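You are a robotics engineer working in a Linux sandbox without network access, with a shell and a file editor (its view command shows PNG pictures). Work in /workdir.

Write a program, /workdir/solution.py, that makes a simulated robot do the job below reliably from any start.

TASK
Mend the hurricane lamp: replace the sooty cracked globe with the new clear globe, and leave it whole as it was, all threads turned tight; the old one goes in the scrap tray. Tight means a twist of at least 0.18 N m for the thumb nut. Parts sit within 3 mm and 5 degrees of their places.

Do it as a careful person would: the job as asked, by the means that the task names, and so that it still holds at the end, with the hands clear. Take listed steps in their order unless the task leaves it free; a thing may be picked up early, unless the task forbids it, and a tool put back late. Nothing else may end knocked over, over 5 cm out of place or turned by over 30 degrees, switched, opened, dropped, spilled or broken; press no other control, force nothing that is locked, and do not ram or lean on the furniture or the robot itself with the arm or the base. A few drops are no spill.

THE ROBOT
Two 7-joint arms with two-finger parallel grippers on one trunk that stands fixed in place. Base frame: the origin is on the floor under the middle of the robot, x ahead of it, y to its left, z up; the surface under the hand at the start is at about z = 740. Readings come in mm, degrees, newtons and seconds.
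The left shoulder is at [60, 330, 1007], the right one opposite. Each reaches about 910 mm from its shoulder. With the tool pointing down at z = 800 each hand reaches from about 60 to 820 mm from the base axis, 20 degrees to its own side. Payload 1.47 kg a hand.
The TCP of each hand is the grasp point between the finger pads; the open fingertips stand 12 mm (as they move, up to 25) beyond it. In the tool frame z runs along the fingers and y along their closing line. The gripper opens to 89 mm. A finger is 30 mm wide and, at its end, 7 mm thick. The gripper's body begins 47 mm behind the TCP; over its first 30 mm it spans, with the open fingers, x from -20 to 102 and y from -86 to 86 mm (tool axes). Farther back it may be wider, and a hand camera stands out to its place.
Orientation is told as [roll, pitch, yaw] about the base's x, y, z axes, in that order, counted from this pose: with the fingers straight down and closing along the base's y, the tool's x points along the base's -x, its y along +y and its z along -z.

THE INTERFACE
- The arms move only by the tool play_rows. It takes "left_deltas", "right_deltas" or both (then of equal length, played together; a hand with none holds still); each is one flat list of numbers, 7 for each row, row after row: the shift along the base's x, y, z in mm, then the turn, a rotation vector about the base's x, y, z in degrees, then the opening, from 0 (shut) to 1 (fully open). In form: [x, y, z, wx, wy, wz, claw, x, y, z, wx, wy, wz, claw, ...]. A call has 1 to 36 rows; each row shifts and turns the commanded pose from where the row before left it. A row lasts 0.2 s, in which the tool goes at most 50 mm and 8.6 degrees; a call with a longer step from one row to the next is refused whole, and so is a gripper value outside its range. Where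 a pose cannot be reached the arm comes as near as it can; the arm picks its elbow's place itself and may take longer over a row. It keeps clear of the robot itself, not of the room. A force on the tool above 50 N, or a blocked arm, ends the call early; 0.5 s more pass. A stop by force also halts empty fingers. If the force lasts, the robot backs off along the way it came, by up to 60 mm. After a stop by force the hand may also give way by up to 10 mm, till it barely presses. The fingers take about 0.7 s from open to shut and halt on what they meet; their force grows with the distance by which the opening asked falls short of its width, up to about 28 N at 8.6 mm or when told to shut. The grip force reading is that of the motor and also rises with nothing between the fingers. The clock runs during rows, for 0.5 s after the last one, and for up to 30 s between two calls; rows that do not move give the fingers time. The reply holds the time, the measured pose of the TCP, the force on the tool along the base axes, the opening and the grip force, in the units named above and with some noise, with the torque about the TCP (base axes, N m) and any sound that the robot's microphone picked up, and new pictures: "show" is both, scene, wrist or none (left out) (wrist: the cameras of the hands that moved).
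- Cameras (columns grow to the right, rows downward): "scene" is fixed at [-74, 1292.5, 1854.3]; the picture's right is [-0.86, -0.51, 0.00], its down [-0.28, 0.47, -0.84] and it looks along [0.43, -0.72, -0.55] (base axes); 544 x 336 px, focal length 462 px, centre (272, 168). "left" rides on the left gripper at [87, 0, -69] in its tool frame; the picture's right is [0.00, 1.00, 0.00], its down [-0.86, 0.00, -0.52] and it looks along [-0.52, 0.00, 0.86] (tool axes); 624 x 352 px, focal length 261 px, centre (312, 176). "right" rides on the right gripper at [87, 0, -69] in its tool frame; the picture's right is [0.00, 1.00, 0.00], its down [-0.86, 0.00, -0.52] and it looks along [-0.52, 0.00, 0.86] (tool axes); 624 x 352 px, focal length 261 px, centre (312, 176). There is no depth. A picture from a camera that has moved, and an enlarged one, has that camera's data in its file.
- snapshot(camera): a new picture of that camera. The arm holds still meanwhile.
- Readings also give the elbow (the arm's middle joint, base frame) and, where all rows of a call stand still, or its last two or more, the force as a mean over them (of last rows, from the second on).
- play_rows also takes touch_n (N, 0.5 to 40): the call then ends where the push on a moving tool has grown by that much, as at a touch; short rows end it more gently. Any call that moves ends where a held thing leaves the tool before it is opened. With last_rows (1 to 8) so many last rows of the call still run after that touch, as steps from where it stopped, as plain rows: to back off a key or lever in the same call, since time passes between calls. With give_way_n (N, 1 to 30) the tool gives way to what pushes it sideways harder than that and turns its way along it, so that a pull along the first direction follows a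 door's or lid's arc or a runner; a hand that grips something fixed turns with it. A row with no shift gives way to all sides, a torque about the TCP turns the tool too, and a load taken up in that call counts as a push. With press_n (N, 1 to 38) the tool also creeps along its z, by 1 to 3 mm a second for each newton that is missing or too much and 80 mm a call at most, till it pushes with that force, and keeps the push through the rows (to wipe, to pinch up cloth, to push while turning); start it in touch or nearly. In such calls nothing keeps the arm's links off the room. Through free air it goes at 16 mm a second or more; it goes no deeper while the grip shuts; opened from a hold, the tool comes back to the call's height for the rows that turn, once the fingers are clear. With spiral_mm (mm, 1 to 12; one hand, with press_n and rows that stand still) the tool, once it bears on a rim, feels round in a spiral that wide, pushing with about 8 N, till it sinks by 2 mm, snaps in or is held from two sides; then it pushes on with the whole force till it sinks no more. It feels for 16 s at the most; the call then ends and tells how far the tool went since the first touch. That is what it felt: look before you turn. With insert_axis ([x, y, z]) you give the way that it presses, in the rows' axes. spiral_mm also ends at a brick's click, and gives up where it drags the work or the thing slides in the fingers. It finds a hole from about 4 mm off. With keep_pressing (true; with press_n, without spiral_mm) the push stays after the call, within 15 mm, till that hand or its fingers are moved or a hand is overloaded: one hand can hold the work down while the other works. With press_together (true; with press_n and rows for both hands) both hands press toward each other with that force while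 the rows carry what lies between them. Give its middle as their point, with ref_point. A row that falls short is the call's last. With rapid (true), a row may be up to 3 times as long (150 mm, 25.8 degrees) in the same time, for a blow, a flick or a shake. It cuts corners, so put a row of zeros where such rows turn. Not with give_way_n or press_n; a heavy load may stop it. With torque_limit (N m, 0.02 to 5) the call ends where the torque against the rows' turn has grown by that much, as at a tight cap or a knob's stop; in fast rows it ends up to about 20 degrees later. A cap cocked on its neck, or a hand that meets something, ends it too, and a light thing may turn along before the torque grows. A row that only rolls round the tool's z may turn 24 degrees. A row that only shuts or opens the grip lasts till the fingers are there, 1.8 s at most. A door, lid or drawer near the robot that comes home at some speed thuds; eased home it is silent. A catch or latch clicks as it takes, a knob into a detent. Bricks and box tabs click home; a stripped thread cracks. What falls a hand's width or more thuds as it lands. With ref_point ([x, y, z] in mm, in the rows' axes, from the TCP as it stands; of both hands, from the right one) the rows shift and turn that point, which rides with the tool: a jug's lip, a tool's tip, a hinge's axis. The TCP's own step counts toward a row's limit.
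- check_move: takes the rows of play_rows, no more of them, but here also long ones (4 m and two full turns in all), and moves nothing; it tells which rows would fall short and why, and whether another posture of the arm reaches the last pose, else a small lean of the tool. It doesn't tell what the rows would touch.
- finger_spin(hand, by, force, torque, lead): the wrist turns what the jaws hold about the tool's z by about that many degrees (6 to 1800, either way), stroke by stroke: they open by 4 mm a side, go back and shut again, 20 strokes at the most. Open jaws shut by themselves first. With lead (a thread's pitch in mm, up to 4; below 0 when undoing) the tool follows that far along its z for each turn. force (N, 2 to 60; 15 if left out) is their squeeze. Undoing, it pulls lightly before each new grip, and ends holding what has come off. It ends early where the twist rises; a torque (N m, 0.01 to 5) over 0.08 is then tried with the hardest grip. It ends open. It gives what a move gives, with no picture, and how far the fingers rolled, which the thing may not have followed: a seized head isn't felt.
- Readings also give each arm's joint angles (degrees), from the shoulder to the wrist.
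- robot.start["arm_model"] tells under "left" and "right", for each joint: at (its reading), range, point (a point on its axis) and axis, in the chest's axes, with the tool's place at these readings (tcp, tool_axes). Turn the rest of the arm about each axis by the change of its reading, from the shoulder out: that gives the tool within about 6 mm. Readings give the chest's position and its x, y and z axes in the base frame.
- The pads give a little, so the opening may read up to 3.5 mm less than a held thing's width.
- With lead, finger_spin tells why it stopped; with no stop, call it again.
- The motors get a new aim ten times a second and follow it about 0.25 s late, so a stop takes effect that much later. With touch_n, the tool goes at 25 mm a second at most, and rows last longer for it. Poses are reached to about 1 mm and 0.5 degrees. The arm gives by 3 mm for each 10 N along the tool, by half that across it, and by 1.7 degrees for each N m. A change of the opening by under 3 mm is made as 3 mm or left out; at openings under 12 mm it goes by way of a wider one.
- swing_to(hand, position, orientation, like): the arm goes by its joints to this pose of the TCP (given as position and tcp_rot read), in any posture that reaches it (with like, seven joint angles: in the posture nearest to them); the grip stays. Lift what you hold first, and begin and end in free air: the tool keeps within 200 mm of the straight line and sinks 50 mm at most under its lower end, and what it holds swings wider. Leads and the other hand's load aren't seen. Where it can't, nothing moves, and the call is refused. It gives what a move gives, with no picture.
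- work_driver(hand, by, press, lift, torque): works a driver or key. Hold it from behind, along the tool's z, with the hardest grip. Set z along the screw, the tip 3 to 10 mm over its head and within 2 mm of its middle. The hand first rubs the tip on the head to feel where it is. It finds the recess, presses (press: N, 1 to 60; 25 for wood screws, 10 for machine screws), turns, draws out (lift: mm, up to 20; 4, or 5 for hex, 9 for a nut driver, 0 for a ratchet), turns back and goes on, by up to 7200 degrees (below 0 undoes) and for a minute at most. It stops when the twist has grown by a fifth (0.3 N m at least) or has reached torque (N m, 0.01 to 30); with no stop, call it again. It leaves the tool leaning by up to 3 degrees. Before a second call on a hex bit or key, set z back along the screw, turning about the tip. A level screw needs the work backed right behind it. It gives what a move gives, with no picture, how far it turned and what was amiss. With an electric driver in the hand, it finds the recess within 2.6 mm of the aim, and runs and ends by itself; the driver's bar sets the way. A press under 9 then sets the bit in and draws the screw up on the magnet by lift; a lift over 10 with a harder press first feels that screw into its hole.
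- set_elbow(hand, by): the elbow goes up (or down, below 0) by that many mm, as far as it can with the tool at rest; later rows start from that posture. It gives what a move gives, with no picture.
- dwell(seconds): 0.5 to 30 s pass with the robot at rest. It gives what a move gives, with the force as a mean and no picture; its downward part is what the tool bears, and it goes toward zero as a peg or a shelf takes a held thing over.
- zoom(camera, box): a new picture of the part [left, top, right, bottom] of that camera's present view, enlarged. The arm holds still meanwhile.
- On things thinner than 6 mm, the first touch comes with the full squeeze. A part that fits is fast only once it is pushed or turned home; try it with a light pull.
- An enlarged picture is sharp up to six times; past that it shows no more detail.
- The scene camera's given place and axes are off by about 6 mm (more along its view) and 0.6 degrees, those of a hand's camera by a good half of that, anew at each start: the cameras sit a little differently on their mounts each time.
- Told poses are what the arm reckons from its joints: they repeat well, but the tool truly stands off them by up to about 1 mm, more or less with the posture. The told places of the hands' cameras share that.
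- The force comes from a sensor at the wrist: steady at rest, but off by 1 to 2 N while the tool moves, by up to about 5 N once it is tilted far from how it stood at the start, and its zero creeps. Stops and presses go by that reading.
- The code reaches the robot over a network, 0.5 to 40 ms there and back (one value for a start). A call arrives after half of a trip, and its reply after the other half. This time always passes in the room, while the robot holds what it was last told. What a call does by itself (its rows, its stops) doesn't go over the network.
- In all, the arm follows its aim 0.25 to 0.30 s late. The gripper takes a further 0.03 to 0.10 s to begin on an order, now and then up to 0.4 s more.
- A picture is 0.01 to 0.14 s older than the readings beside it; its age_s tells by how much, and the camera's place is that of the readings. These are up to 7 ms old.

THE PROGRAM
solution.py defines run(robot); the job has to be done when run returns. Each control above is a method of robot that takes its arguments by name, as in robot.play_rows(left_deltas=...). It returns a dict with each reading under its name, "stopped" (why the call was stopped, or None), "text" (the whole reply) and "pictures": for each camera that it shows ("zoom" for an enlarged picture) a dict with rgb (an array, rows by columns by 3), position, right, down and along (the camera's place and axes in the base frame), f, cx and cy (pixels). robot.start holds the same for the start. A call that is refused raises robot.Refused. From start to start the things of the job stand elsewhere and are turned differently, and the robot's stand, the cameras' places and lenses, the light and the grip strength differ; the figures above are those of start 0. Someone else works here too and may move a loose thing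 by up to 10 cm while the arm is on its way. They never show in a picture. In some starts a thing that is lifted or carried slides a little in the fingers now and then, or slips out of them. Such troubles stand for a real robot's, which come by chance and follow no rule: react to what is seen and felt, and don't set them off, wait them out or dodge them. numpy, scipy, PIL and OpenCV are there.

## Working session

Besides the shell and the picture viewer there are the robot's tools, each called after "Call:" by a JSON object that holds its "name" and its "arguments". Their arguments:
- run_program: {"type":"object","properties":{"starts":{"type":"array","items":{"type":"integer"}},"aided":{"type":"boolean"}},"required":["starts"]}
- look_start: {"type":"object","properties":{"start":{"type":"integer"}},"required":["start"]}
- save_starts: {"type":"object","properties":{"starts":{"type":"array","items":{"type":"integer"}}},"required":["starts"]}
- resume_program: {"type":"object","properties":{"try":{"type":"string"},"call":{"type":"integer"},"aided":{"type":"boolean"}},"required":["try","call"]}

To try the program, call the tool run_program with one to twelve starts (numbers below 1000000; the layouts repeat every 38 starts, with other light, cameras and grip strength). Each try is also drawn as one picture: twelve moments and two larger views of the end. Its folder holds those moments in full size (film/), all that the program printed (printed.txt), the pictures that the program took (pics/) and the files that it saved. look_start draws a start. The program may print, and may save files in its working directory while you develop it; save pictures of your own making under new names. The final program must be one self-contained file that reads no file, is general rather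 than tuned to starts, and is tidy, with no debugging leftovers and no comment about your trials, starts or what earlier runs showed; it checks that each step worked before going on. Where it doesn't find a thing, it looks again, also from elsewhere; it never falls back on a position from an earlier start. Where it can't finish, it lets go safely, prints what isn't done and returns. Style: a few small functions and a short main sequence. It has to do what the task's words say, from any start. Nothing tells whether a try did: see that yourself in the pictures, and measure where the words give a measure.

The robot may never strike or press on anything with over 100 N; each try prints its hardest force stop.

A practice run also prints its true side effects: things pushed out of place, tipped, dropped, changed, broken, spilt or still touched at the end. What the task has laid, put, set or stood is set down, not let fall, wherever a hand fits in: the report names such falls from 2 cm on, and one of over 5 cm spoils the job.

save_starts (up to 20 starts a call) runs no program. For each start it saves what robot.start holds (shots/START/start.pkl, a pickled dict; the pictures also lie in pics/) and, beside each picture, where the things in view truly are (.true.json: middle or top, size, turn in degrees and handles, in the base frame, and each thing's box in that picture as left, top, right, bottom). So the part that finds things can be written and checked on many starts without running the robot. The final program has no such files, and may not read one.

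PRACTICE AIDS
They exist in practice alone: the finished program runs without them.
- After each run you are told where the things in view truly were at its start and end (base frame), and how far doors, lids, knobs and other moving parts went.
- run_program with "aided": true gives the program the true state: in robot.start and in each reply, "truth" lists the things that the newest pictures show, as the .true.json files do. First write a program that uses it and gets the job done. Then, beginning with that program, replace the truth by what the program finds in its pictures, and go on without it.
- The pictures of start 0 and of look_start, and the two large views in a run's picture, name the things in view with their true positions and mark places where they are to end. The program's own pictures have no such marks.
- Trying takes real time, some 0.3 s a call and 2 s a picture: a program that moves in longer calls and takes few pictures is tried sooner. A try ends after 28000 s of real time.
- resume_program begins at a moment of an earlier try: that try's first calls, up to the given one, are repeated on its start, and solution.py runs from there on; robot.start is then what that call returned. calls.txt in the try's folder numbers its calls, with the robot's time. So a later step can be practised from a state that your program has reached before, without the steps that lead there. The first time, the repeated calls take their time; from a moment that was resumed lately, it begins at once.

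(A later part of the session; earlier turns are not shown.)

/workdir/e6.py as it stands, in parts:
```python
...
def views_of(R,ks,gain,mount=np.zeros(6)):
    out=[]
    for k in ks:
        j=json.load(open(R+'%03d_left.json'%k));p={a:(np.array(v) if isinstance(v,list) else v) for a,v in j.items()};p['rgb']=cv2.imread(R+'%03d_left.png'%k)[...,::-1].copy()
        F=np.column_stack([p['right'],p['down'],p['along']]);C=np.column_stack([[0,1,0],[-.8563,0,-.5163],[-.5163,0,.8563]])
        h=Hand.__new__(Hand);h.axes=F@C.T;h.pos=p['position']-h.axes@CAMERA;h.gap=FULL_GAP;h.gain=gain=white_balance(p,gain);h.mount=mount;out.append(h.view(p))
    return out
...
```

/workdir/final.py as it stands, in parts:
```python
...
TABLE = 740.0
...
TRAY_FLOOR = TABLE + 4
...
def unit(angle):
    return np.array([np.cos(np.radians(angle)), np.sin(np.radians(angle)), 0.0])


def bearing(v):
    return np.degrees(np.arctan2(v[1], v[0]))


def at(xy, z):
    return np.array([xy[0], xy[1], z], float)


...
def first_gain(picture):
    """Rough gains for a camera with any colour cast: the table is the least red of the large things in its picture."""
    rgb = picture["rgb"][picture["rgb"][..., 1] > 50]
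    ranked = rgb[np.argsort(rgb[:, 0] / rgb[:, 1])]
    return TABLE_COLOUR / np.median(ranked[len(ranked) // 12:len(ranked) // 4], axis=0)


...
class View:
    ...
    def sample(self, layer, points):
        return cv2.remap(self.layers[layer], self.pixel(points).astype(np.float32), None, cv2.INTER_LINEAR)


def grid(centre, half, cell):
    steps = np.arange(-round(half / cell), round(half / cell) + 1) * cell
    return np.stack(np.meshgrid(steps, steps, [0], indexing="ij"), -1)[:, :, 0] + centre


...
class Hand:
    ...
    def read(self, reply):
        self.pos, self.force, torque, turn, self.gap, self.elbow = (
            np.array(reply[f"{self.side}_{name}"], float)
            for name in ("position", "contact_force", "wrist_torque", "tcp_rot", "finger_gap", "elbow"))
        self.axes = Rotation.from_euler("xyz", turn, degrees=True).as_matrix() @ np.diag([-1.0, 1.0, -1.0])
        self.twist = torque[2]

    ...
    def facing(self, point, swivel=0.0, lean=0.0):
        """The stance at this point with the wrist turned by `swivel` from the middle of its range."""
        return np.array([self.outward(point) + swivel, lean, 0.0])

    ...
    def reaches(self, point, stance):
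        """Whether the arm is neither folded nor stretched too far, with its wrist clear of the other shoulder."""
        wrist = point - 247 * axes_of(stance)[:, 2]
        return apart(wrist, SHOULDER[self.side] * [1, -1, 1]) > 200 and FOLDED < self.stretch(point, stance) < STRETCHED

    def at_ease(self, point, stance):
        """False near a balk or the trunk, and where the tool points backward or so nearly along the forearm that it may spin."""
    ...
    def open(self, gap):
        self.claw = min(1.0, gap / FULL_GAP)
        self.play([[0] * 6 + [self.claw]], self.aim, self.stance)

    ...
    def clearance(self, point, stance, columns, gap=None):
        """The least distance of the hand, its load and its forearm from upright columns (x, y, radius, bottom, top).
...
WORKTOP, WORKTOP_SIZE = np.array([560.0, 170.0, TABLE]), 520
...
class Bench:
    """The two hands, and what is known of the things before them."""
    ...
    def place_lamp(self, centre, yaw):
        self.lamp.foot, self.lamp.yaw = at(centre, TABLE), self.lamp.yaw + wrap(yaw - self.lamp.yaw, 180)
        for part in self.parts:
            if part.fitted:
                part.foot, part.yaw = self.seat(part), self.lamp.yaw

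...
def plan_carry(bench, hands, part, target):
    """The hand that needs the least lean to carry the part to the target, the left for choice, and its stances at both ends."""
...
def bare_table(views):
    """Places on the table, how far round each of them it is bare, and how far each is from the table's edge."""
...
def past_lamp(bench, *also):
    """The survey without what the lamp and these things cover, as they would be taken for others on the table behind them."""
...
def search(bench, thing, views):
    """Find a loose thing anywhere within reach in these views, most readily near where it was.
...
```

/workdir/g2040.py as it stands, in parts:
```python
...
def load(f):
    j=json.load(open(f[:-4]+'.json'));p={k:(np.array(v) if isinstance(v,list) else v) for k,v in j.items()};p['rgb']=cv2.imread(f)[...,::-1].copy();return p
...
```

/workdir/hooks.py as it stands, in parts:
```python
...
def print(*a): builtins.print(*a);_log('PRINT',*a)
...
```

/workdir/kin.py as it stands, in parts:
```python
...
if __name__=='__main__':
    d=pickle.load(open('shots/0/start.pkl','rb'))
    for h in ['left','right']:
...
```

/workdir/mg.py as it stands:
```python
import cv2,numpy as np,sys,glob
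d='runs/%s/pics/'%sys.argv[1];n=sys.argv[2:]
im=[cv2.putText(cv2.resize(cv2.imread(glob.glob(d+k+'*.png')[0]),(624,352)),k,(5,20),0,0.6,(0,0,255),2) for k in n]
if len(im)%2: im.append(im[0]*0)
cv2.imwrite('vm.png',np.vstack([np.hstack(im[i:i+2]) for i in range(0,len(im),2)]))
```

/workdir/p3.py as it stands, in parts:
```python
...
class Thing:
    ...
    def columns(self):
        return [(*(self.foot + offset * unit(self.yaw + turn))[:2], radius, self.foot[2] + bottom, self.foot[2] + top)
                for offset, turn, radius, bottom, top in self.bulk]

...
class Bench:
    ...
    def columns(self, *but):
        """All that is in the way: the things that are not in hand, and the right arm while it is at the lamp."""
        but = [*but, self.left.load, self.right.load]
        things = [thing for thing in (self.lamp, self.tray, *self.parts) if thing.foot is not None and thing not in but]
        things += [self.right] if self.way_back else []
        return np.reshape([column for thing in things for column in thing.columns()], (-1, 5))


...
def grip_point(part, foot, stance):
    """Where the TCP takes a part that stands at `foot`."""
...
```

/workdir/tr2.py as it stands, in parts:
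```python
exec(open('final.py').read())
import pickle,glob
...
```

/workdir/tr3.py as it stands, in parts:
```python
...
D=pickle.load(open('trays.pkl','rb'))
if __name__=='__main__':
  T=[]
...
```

Call:
{"name": "run_program", "arguments": {"starts": [2084,2085,2086,2087,2088,2089,2090,2091,2092,2093,2094,2095]}}

```text
start 2084: the program ran to its end; ended at 892 s after 563 calls; force stops 0; side effects: none; picture: runs/096_start2084/film.png
truly, at the start (base frame, mm): lamp tank middle [559.0, 273.0, 831.0], turned -85.0 degrees; clear globe middle [606.0, 121.0, 795.0], turned -77.0 degrees; lamp crown middle [559.0, 273.0, 934.0], turned -85.0 degrees; thumb nut middle [553.0, 341.0, 918.0], turned -85.0 degrees; thumb nut middle [565.0, 205.0, 918.0], turned -85.0 degrees; sooty cracked globe middle [559.0, 273.0, 851.0], turned -85.0 degrees; scrap tray top [794.0, 56.0, 744.0], turned -103.0 degrees
truly, at the end (base frame, mm): lamp tank middle [567.0, 268.0, 831.0], turned -83.0 degrees; clear globe middle [567.0, 267.0, 851.0], turned -94.0 degrees; lamp crown middle [567.0, 267.0, 934.0], turned -83.0 degrees; thumb nut middle [559.0, 335.0, 918.0], turned 45.0 degrees; thumb nut middle [575.0, 200.0, 918.0], turned 4.0 degrees; sooty cracked globe middle [797.0, 55.0, 799.0], turned -54.0 degrees
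The lamp is mended.

start 2085: the program ran to its end; ended at 892 s after 551 calls; force stops 0; side effects: none; picture: runs/096_start2085/film.png
truly, at the start (base frame, mm): lamp tank middle [647.0, 290.0, 831.0], turned -52.0 degrees; clear globe middle [421.0, 67.0, 795.0], turned 79.0 degrees; lamp crown middle [647.0, 290.0, 934.0], turned -52.0 degrees; thumb nut middle [605.0, 343.0, 918.0], turned -52.0 degrees; thumb nut middle [689.0, 236.0, 918.0], turned -52.0 degrees; sooty cracked globe middle [647.0, 290.0, 851.0], turned -52.0 degrees; scrap tray top [654.0, 25.0, 744.0], turned -1.0 degrees; scrap tray middle [654.0, 25.0, 752.0], turned -1.0 degrees
truly, at the end (base frame, mm): lamp tank middle [648.0, 289.0, 831.0], turned -51.0 degrees; clear globe middle [648.0, 289.0, 851.0], turned 109.0 degrees; lamp crown middle [648.0, 289.0, 934.0], turned -51.0 degrees; thumb nut middle [605.0, 342.0, 918.0], turned 97.0 degrees; thumb nut middle [690.0, 236.0, 918.0], turned 86.0 degrees; sooty cracked globe middle [654.0, 26.0, 799.0], turned -71.0 degrees; perch ring middle [565.0, 620.0, 746.0], turned -90.0 degrees
The lamp is mended.

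start 2086: the program ran to its end; ended at 885 s after 566 calls; force stops 0; side effects: none; picture: runs/096_start2086/film.png
truly, at the start (base frame, mm): lamp tank middle [417.0, 201.0, 831.0], turned -44.0 degrees; clear globe middle [383.0, 39.0, 795.0], turned -93.0 degrees; lamp crown middle [417.0, 201.0, 934.0], turned -44.0 degrees; thumb nut middle [368.0, 248.0, 918.0], turned -44.0 degrees; thumb nut middle [466.0, 154.0, 918.0], turned -44.0 degrees; sooty cracked globe middle [417.0, 201.0, 851.0], turned -44.0 degrees; scrap tray top [604.0, -49.0, 744.0], turned -74.0 degrees; scrap tray middle [604.0, -49.0, 752.0], turned -74.0 degrees
truly, at the end (base frame, mm): lamp tank middle [425.0, 203.0, 831.0], turned -38.0 degrees; clear globe middle [426.0, 202.0, 851.0], turned -70.0 degrees; lamp crown middle [425.0, 203.0, 934.0], turned -38.0 degrees; thumb nut middle [371.0, 245.0, 918.0], turned 77.0 degrees; thumb nut middle [478.0, 161.0, 918.0], turned 111.0 degrees; sooty cracked globe middle [604.0, -49.0, 799.0], turned -54.0 degrees; scrap tray top [604.0, -49.0, 744.0], turned -74.0 degrees
The lamp is mended.

start 2087: the program ran to its end; ended at 879 s after 566 calls; force stops 0; side effects: none; picture: runs/096_start2087/film.png
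truly, at the start (base frame, mm): lamp tank middle [543.0, 188.0, 831.0], turned -53.0 degrees; clear globe middle [416.0, -38.0, 795.0], turned -11.0 degrees; lamp crown middle [543.0, 188.0, 934.0], turned -53.0 degrees; thumb nut middle [501.0, 242.0, 918.0], turned -53.0 degrees; thumb nut middle [584.0, 134.0, 918.0], turned -53.0 degrees; sooty cracked globe middle [543.0, 188.0, 851.0], turned -53.0 degrees; scrap tray top [658.0, -76.0, 744.0], turned -50.0 degrees
truly, at the end (base frame, mm): lamp tank middle [539.0, 183.0, 831.0], turned -51.0 degrees; clear globe middle [539.0, 183.0, 851.0], turned 16.0 degrees; lamp crown middle [539.0, 183.0, 934.0], turned -51.0 degrees; thumb nut middle [497.0, 236.0, 918.0], turned 88.0 degrees; thumb nut middle [582.0, 130.0, 918.0], turned 79.0 degrees; sooty cracked globe middle [657.0, -78.0, 799.0], turned -66.0 degrees; scrap tray top [658.0, -76.0, 744.0], turned -50.0 degrees
The lamp is mended.

start 2088: the program ran to its end; ended at 968 s after 541 calls; force stops 0; side effects: none; picture: runs/096_start2088/film.png
truly, at the start (base frame, mm): lamp tank middle [611.0, 227.0, 831.0], turned -135.0 degrees; clear globe middle [545.0, -8.0, 795.0], turned -21.0 degrees; lamp crown middle [611.0, 227.0, 934.0], turned -135.0 degrees; thumb nut middle [659.0, 275.0, 918.0], turned -135.0 degrees; thumb nut middle [563.0, 179.0, 918.0], turned -135.0 degrees; sooty cracked globe middle [611.0, 227.0, 851.0], turned -135.0 degrees; scrap tray top [696.0, -58.0, 744.0], turned -87.0 degrees
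truly, at the end (base frame, mm): lamp tank middle [611.0, 228.0, 831.0], turned -134.0 degrees; clear globe middle [611.0, 228.0, 851.0], turned 15.0 degrees; lamp crown middle [611.0, 228.0, 934.0], turned -134.0 degrees; thumb nut middle [839.0, 159.0, 747.0], turned 161.0 degrees; thumb nut middle [460.0, 189.0, 747.0], turned -170.0 degrees; sooty cracked globe middle [698.0, -61.0, 799.0], turned -175.0 degrees
remove nut: the thumb nut slipped out of the fingers
start nut: something is in the way of the left hand
start nut: something is in the way of the left hand
start nut: the thumb nut is out of reach
start nut: the thumb nut is out of reach
start nut: the thumb nut is out of reach
start nut: the thumb nut is not in sight
start nut: the thumb nut is not in sight
start nut: the thumb nut is not in sight
start nut: the thumb nut is not in sight
start nut: the thumb nut is not in sight
start nut: the thumb nut is not in sight
start nut: the thumb nut is not in sight
Not done: start nut, start nut, tighten nut, tighten nut, finish

start 2089: the program ran to its end; ended at 955 s after 609 calls; force stops 0; side effects: none; picture: runs/096_start2089/film.png
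truly, at the start (base frame, mm): lamp tank middle [673.0, 292.0, 831.0], turned -73.0 degrees; clear globe middle [693.0, 134.0, 795.0], turned -5.0 degrees; lamp crown middle [673.0, 292.0, 934.0], turned -73.0 degrees; thumb nut middle [654.0, 357.0, 918.0], turned -73.0 degrees; thumb nut middle [693.0, 227.0, 918.0], turned -73.0 degrees; sooty cracked globe middle [673.0, 292.0, 851.0], turned -73.0 degrees; scrap tray top [741.0, -6.0, 744.0], turned -88.0 degrees
truly, at the end (base frame, mm): lamp tank middle [703.0, 289.0, 831.0], turned -94.0 degrees; clear globe middle [703.0, 289.0, 851.0], turned -14.0 degrees; lamp crown middle [703.0, 289.0, 934.0], turned -93.0 degrees; thumb nut middle [707.0, 357.0, 918.0], turned 35.0 degrees; thumb nut middle [699.0, 221.0, 918.0], turned 65.0 degrees; sooty cracked globe middle [743.0, -6.0, 799.0], turned -64.0 degrees; scrap tray top [741.0, -6.0, 744.0], turned -88.0 degrees
tighten nut: the lamp is not where it was
The lamp is mended.

start 2090: the program ran to its end; ended at 999 s after 617 calls; force stops 0; side effects: none; picture: runs/096_start2090/film.png
truly, at the start (base frame, mm): lamp tank middle [490.0, 167.0, 831.0], turned -62.0 degrees; clear globe middle [505.0, 8.0, 795.0], turned -102.0 degrees; lamp crown middle [490.0, 167.0, 934.0], turned -62.0 degrees; thumb nut middle [458.0, 227.0, 918.0], turned -62.0 degrees; thumb nut middle [521.0, 107.0, 918.0], turned -62.0 degrees; sooty cracked globe middle [490.0, 167.0, 851.0], turned -62.0 degrees; scrap tray top [722.0, -61.0, 744.0], turned -85.0 degrees
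truly, at the end (base frame, mm): lamp tank middle [482.0, 169.0, 831.0], turned -56.0 degrees; clear globe middle [483.0, 168.0, 851.0], turned -89.0 degrees; lamp crown middle [482.0, 169.0, 934.0], turned -56.0 degrees; thumb nut middle [444.0, 225.0, 918.0], turned 89.0 degrees; thumb nut middle [520.0, 113.0, 918.0], turned 76.0 degrees; sooty cracked globe middle [722.0, -59.0, 799.0], turned -121.0 degrees; scrap tray top [722.0, -61.0, 744.0], turned -85.0 degrees
start nut: the thumb nut is not where it was
The lamp is mended.

start 2091: the program ran to its end; ended at 954 s after 582 calls; force stops 0; side effects: none; picture: runs/096_start2091/film.png
truly, at the start (base frame, mm): lamp tank middle [596.0, 248.0, 831.0], turned -40.0 degrees; clear globe middle [415.0, 76.0, 795.0], turned 170.0 degrees; lamp crown middle [596.0, 248.0, 934.0], turned -40.0 degrees; thumb nut middle [544.0, 292.0, 918.0], turned -40.0 degrees; thumb nut middle [647.0, 204.0, 918.0], turned -40.0 degrees; sooty cracked globe middle [596.0, 248.0, 851.0], turned -40.0 degrees; scrap tray top [684.0, -8.0, 744.0], turned 163.0 degrees
truly, at the end (base frame, mm): lamp tank middle [597.0, 244.0, 831.0], turned -39.0 degrees; clear globe middle [597.0, 244.0, 851.0], turned -165.0 degrees; lamp crown middle [597.0, 244.0, 934.0], turned -39.0 degrees; thumb nut middle [544.0, 287.0, 918.0], turned 91.0 degrees; thumb nut middle [649.0, 201.0, 918.0], turned 136.0 degrees; sooty cracked globe middle [685.0, -11.0, 799.0], turned -58.0 degrees; scrap tray top [684.0, -8.0, 744.0], turned 163.0 degrees; perch ring middle [615.0, 520.0, 746.0], turned -90.0 degrees
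start nut: the thumb nut is not where it was
The lamp is mended.

start 2092: the program ran to its end; ended at 902 s after 559 calls; force stops 0; side effects: none; picture: runs/096_start2092/film.png
truly, at the start (base frame, mm): lamp tank middle [584.0, 201.0, 831.0], turned -71.0 degrees; clear globe middle [544.0, -197.0, 795.0], turned 33.0 degrees; lamp crown middle [584.0, 201.0, 934.0], turned -71.0 degrees; thumb nut middle [562.0, 265.0, 918.0], turned -71.0 degrees; thumb nut middle [607.0, 136.0, 918.0], turned -71.0 degrees; sooty cracked globe middle [584.0, 201.0, 851.0], turned -71.0 degrees; scrap tray top [522.0, -14.0, 744.0], turned -103.0 degrees; scrap tray middle [522.0, -14.0, 752.0], turned -103.0 degrees
truly, at the end (base frame, mm): lamp tank middle [579.0, 201.0, 831.0], turned -66.0 degrees; clear globe middle [580.0, 201.0, 851.0], turned 51.0 degrees; lamp crown middle [579.0, 201.0, 934.0], turned -66.0 degrees; thumb nut middle [552.0, 263.0, 918.0], turned 81.0 degrees; thumb nut middle [607.0, 139.0, 918.0], turned 86.0 degrees; sooty cracked globe middle [523.0, -15.0, 799.0], turned -76.0 degrees; scrap tray top [522.0, -14.0, 744.0], turned -103.0 degrees; perch ring middle [565.0, 470.0, 746.0], turned -90.0 degrees
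The lamp is mended.

start 2093: the program ran to its end; ended at 904 s after 580 calls; force stops 0; side effects: none; picture: runs/096_start2093/film.png
truly, at the start (base frame, mm): lamp tank middle [513.0, 157.0, 831.0], turned -129.0 degrees; clear globe middle [378.0, -26.0, 795.0], turned 63.0 degrees; lamp crown middle [513.0, 157.0, 934.0], turned -129.0 degrees; thumb nut middle [556.0, 210.0, 918.0], turned -129.0 degrees; thumb nut middle [469.0, 105.0, 918.0], turned -129.0 degrees; sooty cracked globe middle [513.0, 157.0, 851.0], turned -129.0 degrees; scrap tray top [603.0, -135.0, 744.0], turned -148.0 degrees; scrap tray middle [603.0, -135.0, 752.0], turned -148.0 degrees
truly, at the end (base frame, mm): lamp tank middle [515.0, 149.0, 831.0], turned -134.0 degrees; clear globe middle [516.0, 150.0, 851.0], turned 112.0 degrees; lamp crown middle [515.0, 149.0, 934.0], turned -134.0 degrees; thumb nut middle [563.0, 198.0, 918.0], turned -18.0 degrees; thumb nut middle [468.0, 101.0, 918.0], turned 15.0 degrees; sooty cracked globe middle [603.0, -135.0, 799.0], turned 175.0 degrees; scrap tray top [603.0, -135.0, 744.0], turned -148.0 degrees; perch ring middle [565.0, 470.0, 746.0], turned -90.0 degrees; feeder dish middle [555.0, 710.0, 800.0], turned -90.0 degrees
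The lamp is mended.

start 2094: the program ran to its end; ended at 975 s after 620 calls; force stops 0; side effects: none; picture: runs/096_start2094/film.png
truly, at the start (base frame, mm): lamp tank middle [585.0, 116.0, 831.0], turned -110.0 degrees; clear globe middle [536.0, -64.0, 795.0], turned 174.0 degrees; lamp crown middle [585.0, 116.0, 934.0], turned -110.0 degrees; thumb nut middle [609.0, 180.0, 918.0], turned -110.0 degrees; thumb nut middle [562.0, 52.0, 918.0], turned -110.0 degrees; sooty cracked globe middle [585.0, 116.0, 851.0], turned -110.0 degrees; scrap tray top [681.0, -167.0, 744.0], turned -9.0 degrees
truly, at the end (base frame, mm): lamp tank middle [586.0, 119.0, 831.0], turned -113.0 degrees; clear globe middle [585.0, 118.0, 851.0], turned 147.0 degrees; lamp crown middle [586.0, 119.0, 934.0], turned -113.0 degrees; thumb nut middle [613.0, 182.0, 918.0], turned 25.0 degrees; thumb nut middle [559.0, 57.0, 918.0], turned 19.0 degrees; sooty cracked globe middle [684.0, -163.0, 799.0], turned -133.0 degrees; scrap tray top [681.0, -167.0, 744.0], turned -9.0 degrees
start nut: the thumb nut is not where it was
The lamp is mended.

start 2095: the program ran to its end; ended at 920 s after 574 calls; force stops 0; side effects: none; picture: runs/096_start2095/film.png
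truly, at the start (base frame, mm): lamp tank middle [613.0, 201.0, 831.0], turned -35.0 degrees; clear globe middle [600.0, -54.0, 795.0], turned -53.0 degrees; lamp crown middle [613.0, 201.0, 934.0], turned -35.0 degrees; thumb nut middle [557.0, 240.0, 918.0], turned -35.0 degrees; thumb nut middle [669.0, 162.0, 918.0], turned -35.0 degrees; sooty cracked globe middle [613.0, 201.0, 851.0], turned -35.0 degrees; scrap tray top [835.0, -129.0, 744.0], turned -87.0 degrees
truly, at the end (base frame, mm): lamp tank middle [614.0, 196.0, 831.0], turned -37.0 degrees; clear globe middle [614.0, 195.0, 851.0], turned -34.0 degrees; lamp crown middle [614.0, 196.0, 934.0], turned -37.0 degrees; thumb nut middle [560.0, 237.0, 918.0], turned 130.0 degrees; thumb nut middle [668.0, 155.0, 918.0], turned 118.0 degrees; sooty cracked globe middle [839.0, -134.0, 799.0], turned -33.0 degrees; scrap tray top [835.0, -129.0, 744.0], turned -87.0 degrees
The lamp is mended.
```

View /workdir/runs/096_start2088/film.png

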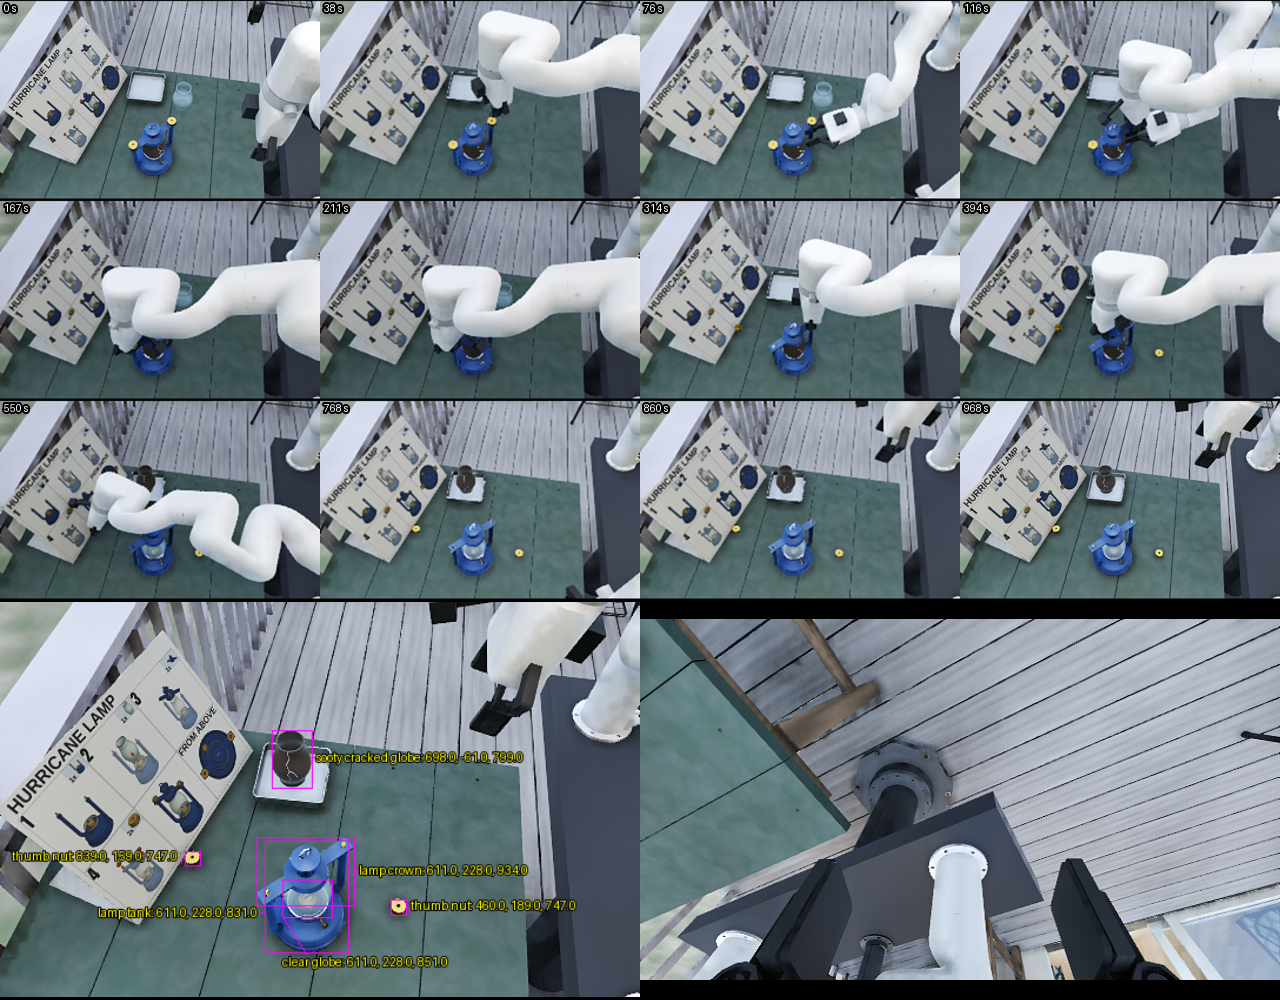

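```bash
cd /workdir && ls runs/096_start2088/pics | grep png | tr '\n' ' '; echo; ls runs/096_start2089/pics | grep png | tail -22| tr '\n' ' '
```

```text
000_left.png 000_right.png 000_scene.png 006_left.png 008_left.png 011_left.png 013_left.png 018_left.png 020_left.png 023_left.png 026_left.png 029_left.png 031_left.png 034_left.png 037_left.png 038_zoom.png 055_left.png 056_zoom.png 074_left.png 075_zoom.png 102_left.png 103_zoom.png 179_left.png 181_left.png 183_left.png 185_left.png 191_left.png 192_zoom.png 263_left.png 264_zoom.png 266_left.png 267_zoom.png 287_left.png 296_left.png 304_left.png 307_left.png 308_zoom.png 310_left.png 311_zoom.png 316_left.png 317_zoom.png 326_left.png 334_left.png 335_zoom.png 337_left.png 338_zoom.png 342_left.png 350_left.png 351_zoom.png 353_left.png 354_zoom.png 355_left.png 356_zoom.png 367_left.png 368_zoom.png 370_left.png 371_zoom.png 376_left.png 392_left.png 394_left.png 396_left.png 398_left.png 405_left.png 406_zoom.png 422_left.png 424_left.png 426_left.png 428_left.png 440_left.png 442_left.png 444_left.png 446_left.png 458_left.png 460_left.png 462_left.png 464_left.png 476_left.png 478_left.png 480_left.png 482_left.png 494_left.png 496_left.png 498_left.png 500_left.png 511_left.png 513_left.png 515_left.png 518_left.png 529_left.png 531_left.png 533_left.png 535_left.png 547_left.png 549_left.png 551_left.png 553_left.png 564_left.png 567_left.png 569_left.png 571_left.png 582_left.png 584_left.png 586_left.png 588_left.png 
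414_left.png 415_zoom.png 436_left.png 437_zoom.png 451_left.png 452_zoom.png 536_left.png 537_zoom.png 539_left.png 540_zoom.png 542_left.png 543_zoom.png 554_left.png 556_left.png 558_left.png 560_left.png 564_left.png 565_zoom.png 578_left.png 579_zoom.png 657_left.png 658_zoom.png 
```

```bash
cd /workdir && python mg.py 096_start2088 376 398 405 406; cat exp.py; cat e6.py | head -30; python - <<'E'
import json,glob
for s in (12,0,1,5,20):
    for f in sorted(glob.glob('shots/%d/pics/*scene*.true.json'%s))[:1]:
        t=json.load(open(f)); t=t if isinstance(t,list) else list(t.values())[0]
        print(s,[{k:v for k,v in x.items() if k!='box'} for x in t if 'leaflet' in x['name']])
E
sed -n 335,372p runs/096_start2088/calls.txt | tr '\n' ';'
```

```text
# ---- experiment harness
def revive(robot):
    r=robot.snapshot(camera='scene')
    pics={s:robot.snapshot(camera=s)['pictures'][s] for s in('left','right')}
    st=dict(robot.start);st.update(robot.dwell(seconds=0.5));st['pictures']=pics
    class P:
        start=st
        def __getattr__(s,n): return getattr(robot,n)
    b=Bench(P())
    for h in(b.left,b.right):
        z=h.axes[:,2];x=h.axes[:,0]
        if z[2]<-0.999:
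            hd=bearing(x);J=st[h.side+'_joint angles'];o=h.outward(h.pos)
            h.stance=np.array([o+wrap(hd-o),0,0.])
        else:
            e=Rotation.from_matrix(h.axes@np.diag([1.,-1,-1])).as_euler('ZYZ',degrees=True)
            h.stance=np.array([wrap(e[0]+180),e[1],wrap(e[2]+180)])
        h.claw=min(1,float(h.gap)/FULL_GAP)
    return b,r
def T(robot,cam='scene'):
    o={}
    for t in robot.snapshot(camera=cam)['truth']: o.setdefault(t['name'],[]).append((np.array(t.get('centre',t.get('top')),float),t['yaw']))
    return o
def know(b,robot):
    t=T(robot);c,y=t['lamp tank'][0]
    for p in b.parts: p.fitted=p is not b.old
    b.place_lamp(c,y);
    if 'sooty cracked globe' in t: b.old.foot=at(t['sooty cracked globe'][0][0],TRAY_FLOOR);b.tray.foot=at(b.old.foot,TABLE)
    return t
def experiment(f):
    def run(robot):
        try: f(robot)
        except Exception: _log(traceback.format_exc());raise
        finally: pickle.dump(_SH,open('shots.pkl','wb'))
    return run
def setup(robot,mount,lamp,fitted,places):
    b,_=revive(robot);b.left.mount=np.array(mount)
    P=dict(crown=b.crown,old=b.old,new=b.new,n0=b.nuts[0],n1=b.nuts[1],tray=b.tray)
    for k,p in P.items(): p.fitted=k in fitted
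    b.place_lamp(lamp[:2],lamp[2]);b.lamp.yaw=lamp[2];b.place_lamp(lamp[:2],lamp[2])
    for k,v in places.items():
        P[k].foot=at(v,TRAY_FLOOR if k=='old' else TABLE);P[k].yaw=v[2] if len(v)>2 else 0
        if k[0]=='n' and k!='new': P[k].undone=6
    return b
def from_run(robot,name,k,fitted):
    """bench as it was at picture k of an earlier run"""
    S=pickle.load(open('/workdir/runs/%s/shots.pkl'%name,'rb'));Tr={}
    for s in S[:k+1]:
        if s['truth'] and not s['zoom']:
            n={}
            for t in s['truth']: n.setdefault(t['name'],[]).append([*t.get('centre',t.get('top'))[:2],t['yaw']])
            if len(n.get('thumb nut',[]))<2: n.pop('thumb nut',0)
            Tr.update(n)
    pl=dict(crown=Tr['lamp crown'][0],old=Tr['sooty cracked globe'][0],new=Tr['clear globe'][0],n0=Tr['thumb nut'][0],n1=Tr['thumb nut'][1],tray=Tr['scrap tray'][0])
    b=setup(robot,S[-1]['mount'],Tr['lamp tank'][0],fitted,{k:v for k,v in pl.items() if k not in fitted})
    for s in S[:4]:
        s['pic']['rgb']=cv2.imdecode(s['pic']['rgb'],1);h=Hand.__new__(Hand);h.gap,h.pos,h.axes,h.gain,h.mount=s['gap'],s['pos'],s['axes'],s['gain'],S[-1]['mount'];b.first_views.append(h.view(s['pic']))
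    b.views=b.first_views;b.left.gain=S[k]['gain']
    return b

import json
def views_of(R,ks,gain,mount=np.zeros(6)):
    out=[]
    for k in ks:
        j=json.load(open(R+'%03d_left.json'%k));p={a:(np.array(v) if isinstance(v,list) else v) for a,v in j.items()};p['rgb']=cv2.imread(R+'%03d_left.png'%k)[...,::-1].copy()
        F=np.column_stack([p['right'],p['down'],p['along']]);C=np.column_stack([[0,1,0],[-.8563,0,-.5163],[-.5163,0,.8563]])
        h=Hand.__new__(Hand);h.axes=F@C.T;h.pos=p['position']-h.axes@CAMERA;h.gap=FULL_GAP;h.gain=gain=white_balance(p,gain);h.mount=mount;out.append(h.view(p))
    return out
@experiment
def run(robot):
    b=setup(robot,np.zeros(6),(554,272,-80),[],dict(crown=(689,408,-67),old=(602,360),new=(606,121),n0=(500,430),n1=(460,149),tray=(794,56)))
    b.old.foot[2]=TABLE
    b.views=views_of('/workdir/runs/088_start2046/pics/',(6,8,11,13),b.left.gain)
    b.first_views=past_lamp(b,b.new);b.surveys=1
    survey(b);take_stock(b)
    print(persist(b,scrap_old_globe))
335 546.6 s snapshot;336 547.4 s play_rows;337 548.1 s play_rows;338 549.9 s play_rows;339 550.8 s play_rows;340 554.7 s play_rows;341 555.7 s play_rows;342 556.5 s play_rows;343 558.4 s play_rows;344 563.0 s play_rows;345 563.8 s play_rows;346 565.0 s swing_to;347 567.1 s swing_to;348 568.3 s play_rows;349 569.6 s play_rows;350 569.6 s snapshot;351 571.0 s play_rows;352 571.0 s snapshot;353 573.8 s play_rows;354 573.9 s snapshot;355 576.0 s play_rows;356 576.0 s snapshot;357 591.7 s play_rows;358 593.5 s play_rows;359 597.1 s play_rows;360 605.0 s play_rows;361 607.8 s play_rows;362 607.8 s snapshot;363 607.9 s zoom;364 608.7 s play_rows;365 609.4 s play_rows;366 611.6 s play_rows;367 612.6 s play_rows;368 616.6 s play_rows;369 617.5 s play_rows;370 618.3 s play_rows;371 620.2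 s play_rows;372 623.8 s play_rows;Traceback (most recent call last):
  File "<stdin>", line 5, in <module>
TypeError: 'float' object is not iterable
```

View /workdir/vm.png

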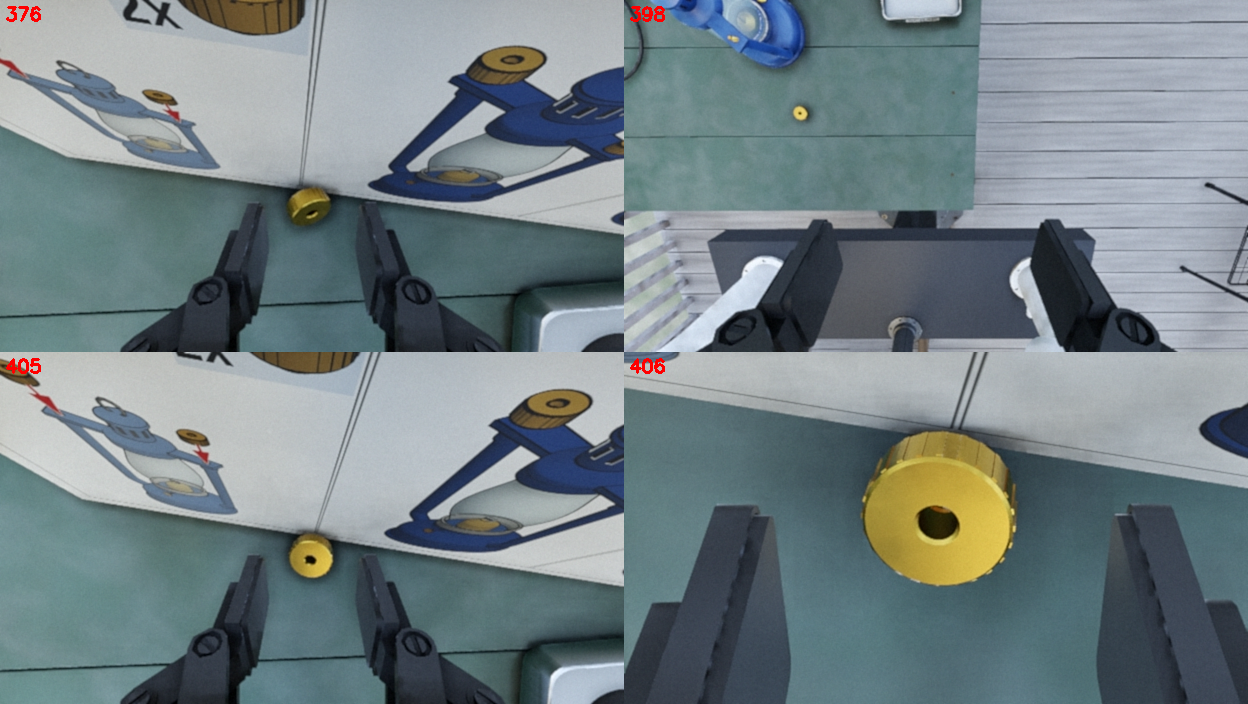

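```bash
cd /workdir; python - <<'E'
import json,glob
for s in range(0,38,4):
    for f in sorted(glob.glob('shots/%d/pics/*.true.json'%s)):
        t=json.load(open(f)); t=t if isinstance(t,list) else next(v for v in t.values() if isinstance(v,list))
        L=[{k:v for k,v in x.items() if k in('centre','size','yaw','tilt')} for x in t if 'leaflet' in x['name']]
        if L: print(s,L)
E
cat > d2088.py <<'E'
import json
exec(open('final.py').read());src=open('e6.py').read();exec(src[:src.index('@experiment')])
R='runs/096_start2088/pics/'
def bench(ks):
    class Rb: start=__import__('pickle').load(open('shots/0/start.pkl','rb'))
    b=Bench(Rb);g=first_gain({'rgb':cv2.imread(R+'000_left.png')[...,::-1]})
    for p in b.parts: p.fitted=p in(b.crown,b.new)
    b.place_lamp((611,228),46);b.tray.foot=at((696,-58),TABLE);b.old.foot=at((698,-61),TRAY_FLOOR)
    b.nuts[0].foot=at((839,159),TABLE);b.nuts[1].foot=at((460,189),TABLE)
    b.first_views=views_of(R,(6,8,11,13),g);b.views=views_of(R,ks,g);return b
if __name__=='__main__':
  for k in(376,405):
    j=json.load(open(R+'%d_left.json'%k));F=np.column_stack([j['right'],j['down'],j['along']]);C=np.column_stack([[0,1,0],[-.8563,0,-.5163],[-.5163,0,.8563]]);A=F@C.T
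    print(k,j['position'],'lean',np.degrees(np.arccos(-A[2,2])),'head',bearing(A[:,0]))
  for ks in((392,394,396,398),(422,424,426,428),(440,442,444,446),(476,478,480,482)):
    b=bench(ks);n=b.nuts[0];n.lost=True
    try: search(b,n,past_lamp(b));print(ks,n.foot,plan_carry(b,[b.left,b.right],n,n.foot)[1])
    except Setback as e: print(ks,n.foot,e)
  b=bench((422,424,426,428));P=grid(WORKTOP,WORKTOP_SIZE,2)
  im=np.max([v.sample("bare",P)*v.sample("seen",P) for v in b.views],0);pts,free,inset=bare_table(b.views)
  cv2.imwrite('vm.png',np.hstack([im[::-1,::-1]*255,cv2.resize(np.float32(free>0)*200+np.float32(inset>0)*55,im.shape,interpolation=0)[::-1,::-1]]))
E
python d2088.py
```

```text
376 [882.0, 150.4, 898.5] lean 19.904437860061435 head -2.6682608384227358
405 [884.4, 158.9, 899.8] lean 20.112355842498967 head -2.191004691613373
(392, 394, 396, 398) [842. 160. 740.] the thumb nut is out of reach
(422, 424, 426, 428) [842. 156. 740.] the thumb nut is out of reach
(440, 442, 444, 446) [844. 156. 740.] the thumb nut is out of reach
(476, 478, 480, 482) [846. 156. 740.] the thumb nut is out of reach[ WARN:0@6.411] global loadsave.cpp:1063 imwrite_ Unsupported depth image for selected encoder is fallbacked to CV_8U.
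```

View /workdir/vm.png

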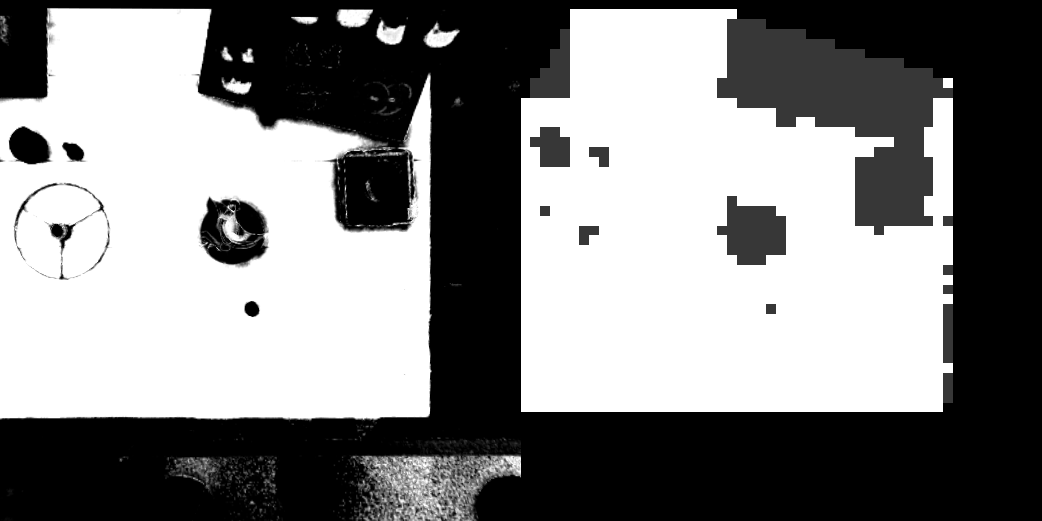

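```bash
cd /workdir && cat > d2088b.py <<'E'
exec(open('d2088.py').read().split("if __name__")[0])
b=bench((422,424,426,428));n=b.nuts[0];n.foot=at((841,158),TABLE)
# explicit board: foot line through (853,160) along bearing 76, slope 65
nrm=unit(-13);tan=unit(77)
W=np.array([(*(np.array([853,157,0])+nrm*(d+2)+tan*s)[:2],2,TABLE,TABLE+(d+2)*2.14) for d in range(0,120,4) for s in range(-200,120,5)])
for crown in(True,False):
  if not crown: b.crown.foot=at((450,380),TABLE);b.new.foot=at((545,-8),TABLE)
  C=b.columns(n)
  for h in(b.left,b.right):
    for lean in(-30,-24,-20,-18,16,20,24,28,32,36,40,48):
        o=[]
        for sw in range(-160,161,10):
            st=h.facing(n.foot,sw,lean);p=grip_point(n,n.foot,st)
            if h.reaches(p,st) and h.at_ease(p,st):
                o.append('%d:%d/%d'%(sw,h.clearance(p,st,C,44),h.clearance(p,st,W,44)))
        if o: print(crown,h.side,lean,' '.join(o))
E
python d2088b.py; grep -h -o "leaflet middle[^;]*" -r runs/*/printed.txt | head -3; python - <<'E'
import json,glob
n=0
for f in sorted(glob.glob('/workdir/shots/*/pics/*.true.json')):
    s=open(f).read()
    if 'leaflet' in s: 
        i=s.index('leaflet');print(f,s[i-10:i+260].replace('\n',''));n+=1
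        if n>3: break
E
```

```text
True left -30 -160:-22/-5 -150:-29/-4 -140:-32/-5 140:-33/-4 150:-21/-3 160:-28/-4
True left -24 -160:-25/-5 -150:-29/-4 150:-26/-4 160:-26/-4
True left 24 -30:-26/-6 -20:-26/-6 -10:-24/-5 0:-20/-2 10:-18/-4 20:-25/-6 30:-29/-7
True left 28 -40:-31/-4 -30:-21/-3 -20:-21/-4 -10:-27/-5 0:-27/-1 10:-26/-4 20:-24/-5 30:-30/-4 40:-33/-5
True left 32 -40:-34/-4 -30:-28/-3 -20:-36/-3 -10:-42/-4 0:-42/0 10:-40/-4 20:-27/-4 30:-26/-4 40:-30/-5
True left 36 -50:-45/-4 -40:-33/-4 -30:-39/-3 -20:-52/-3 -10:-54/-3 0:-54/0 10:-53/-3 20:-34/-4 30:-19/-4 40:-23/-4 50:-21/-5
True left 40 -50:-40/-4 -40:-28/-4 -30:-44/-4 -20:-64/-2 -10:-64/-2 0:-62/1 10:-60/-2 20:-35/-3 30:-14/-4 40:-15/-4 50:-14/-5
True left 48 -50:-32/-4 50:-28/-5
False left -30 -160:8/-5 -150:8/-4 -140:10/-5 140:7/-4 150:5/-3 160:5/-4
False left -24 -160:17/-5 -150:17/-4 150:18/-4 160:17/-4
False left 24 -30:18/-6 -20:17/-6 -10:17/-5 0:18/-2 10:19/-4 20:17/-6 30:17/-7
False left 28 -40:12/-4 -30:9/-3 -20:9/-4 -10:11/-5 0:13/-1 10:14/-4 20:11/-5 30:11/-4 40:12/-5
False left 32 -40:2/-4 -30:2/-3 -20:1/-3 -10:5/-4 0:10/0 10:9/-4 20:6/-4 30:5/-4 40:7/-5
False left 36 -50:-3/-4 -40:-6/-4 -30:-6/-3 -20:-4/-3 -10:0/-3 0:5/0 10:6/-3 20:2/-4 30:1/-4 40:1/-4 50:-1/-5
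False left 40 -50:-14/-4 -40:-15/-4 -30:-13/-4 -20:-8/-2 -10:-2/-2 0:-9/1 10:-7/-2 20:-4/-3 30:0/-4 40:-8/-4 50:-10/-5
False left 48 -50:-32/-4 50:-28/-5
```

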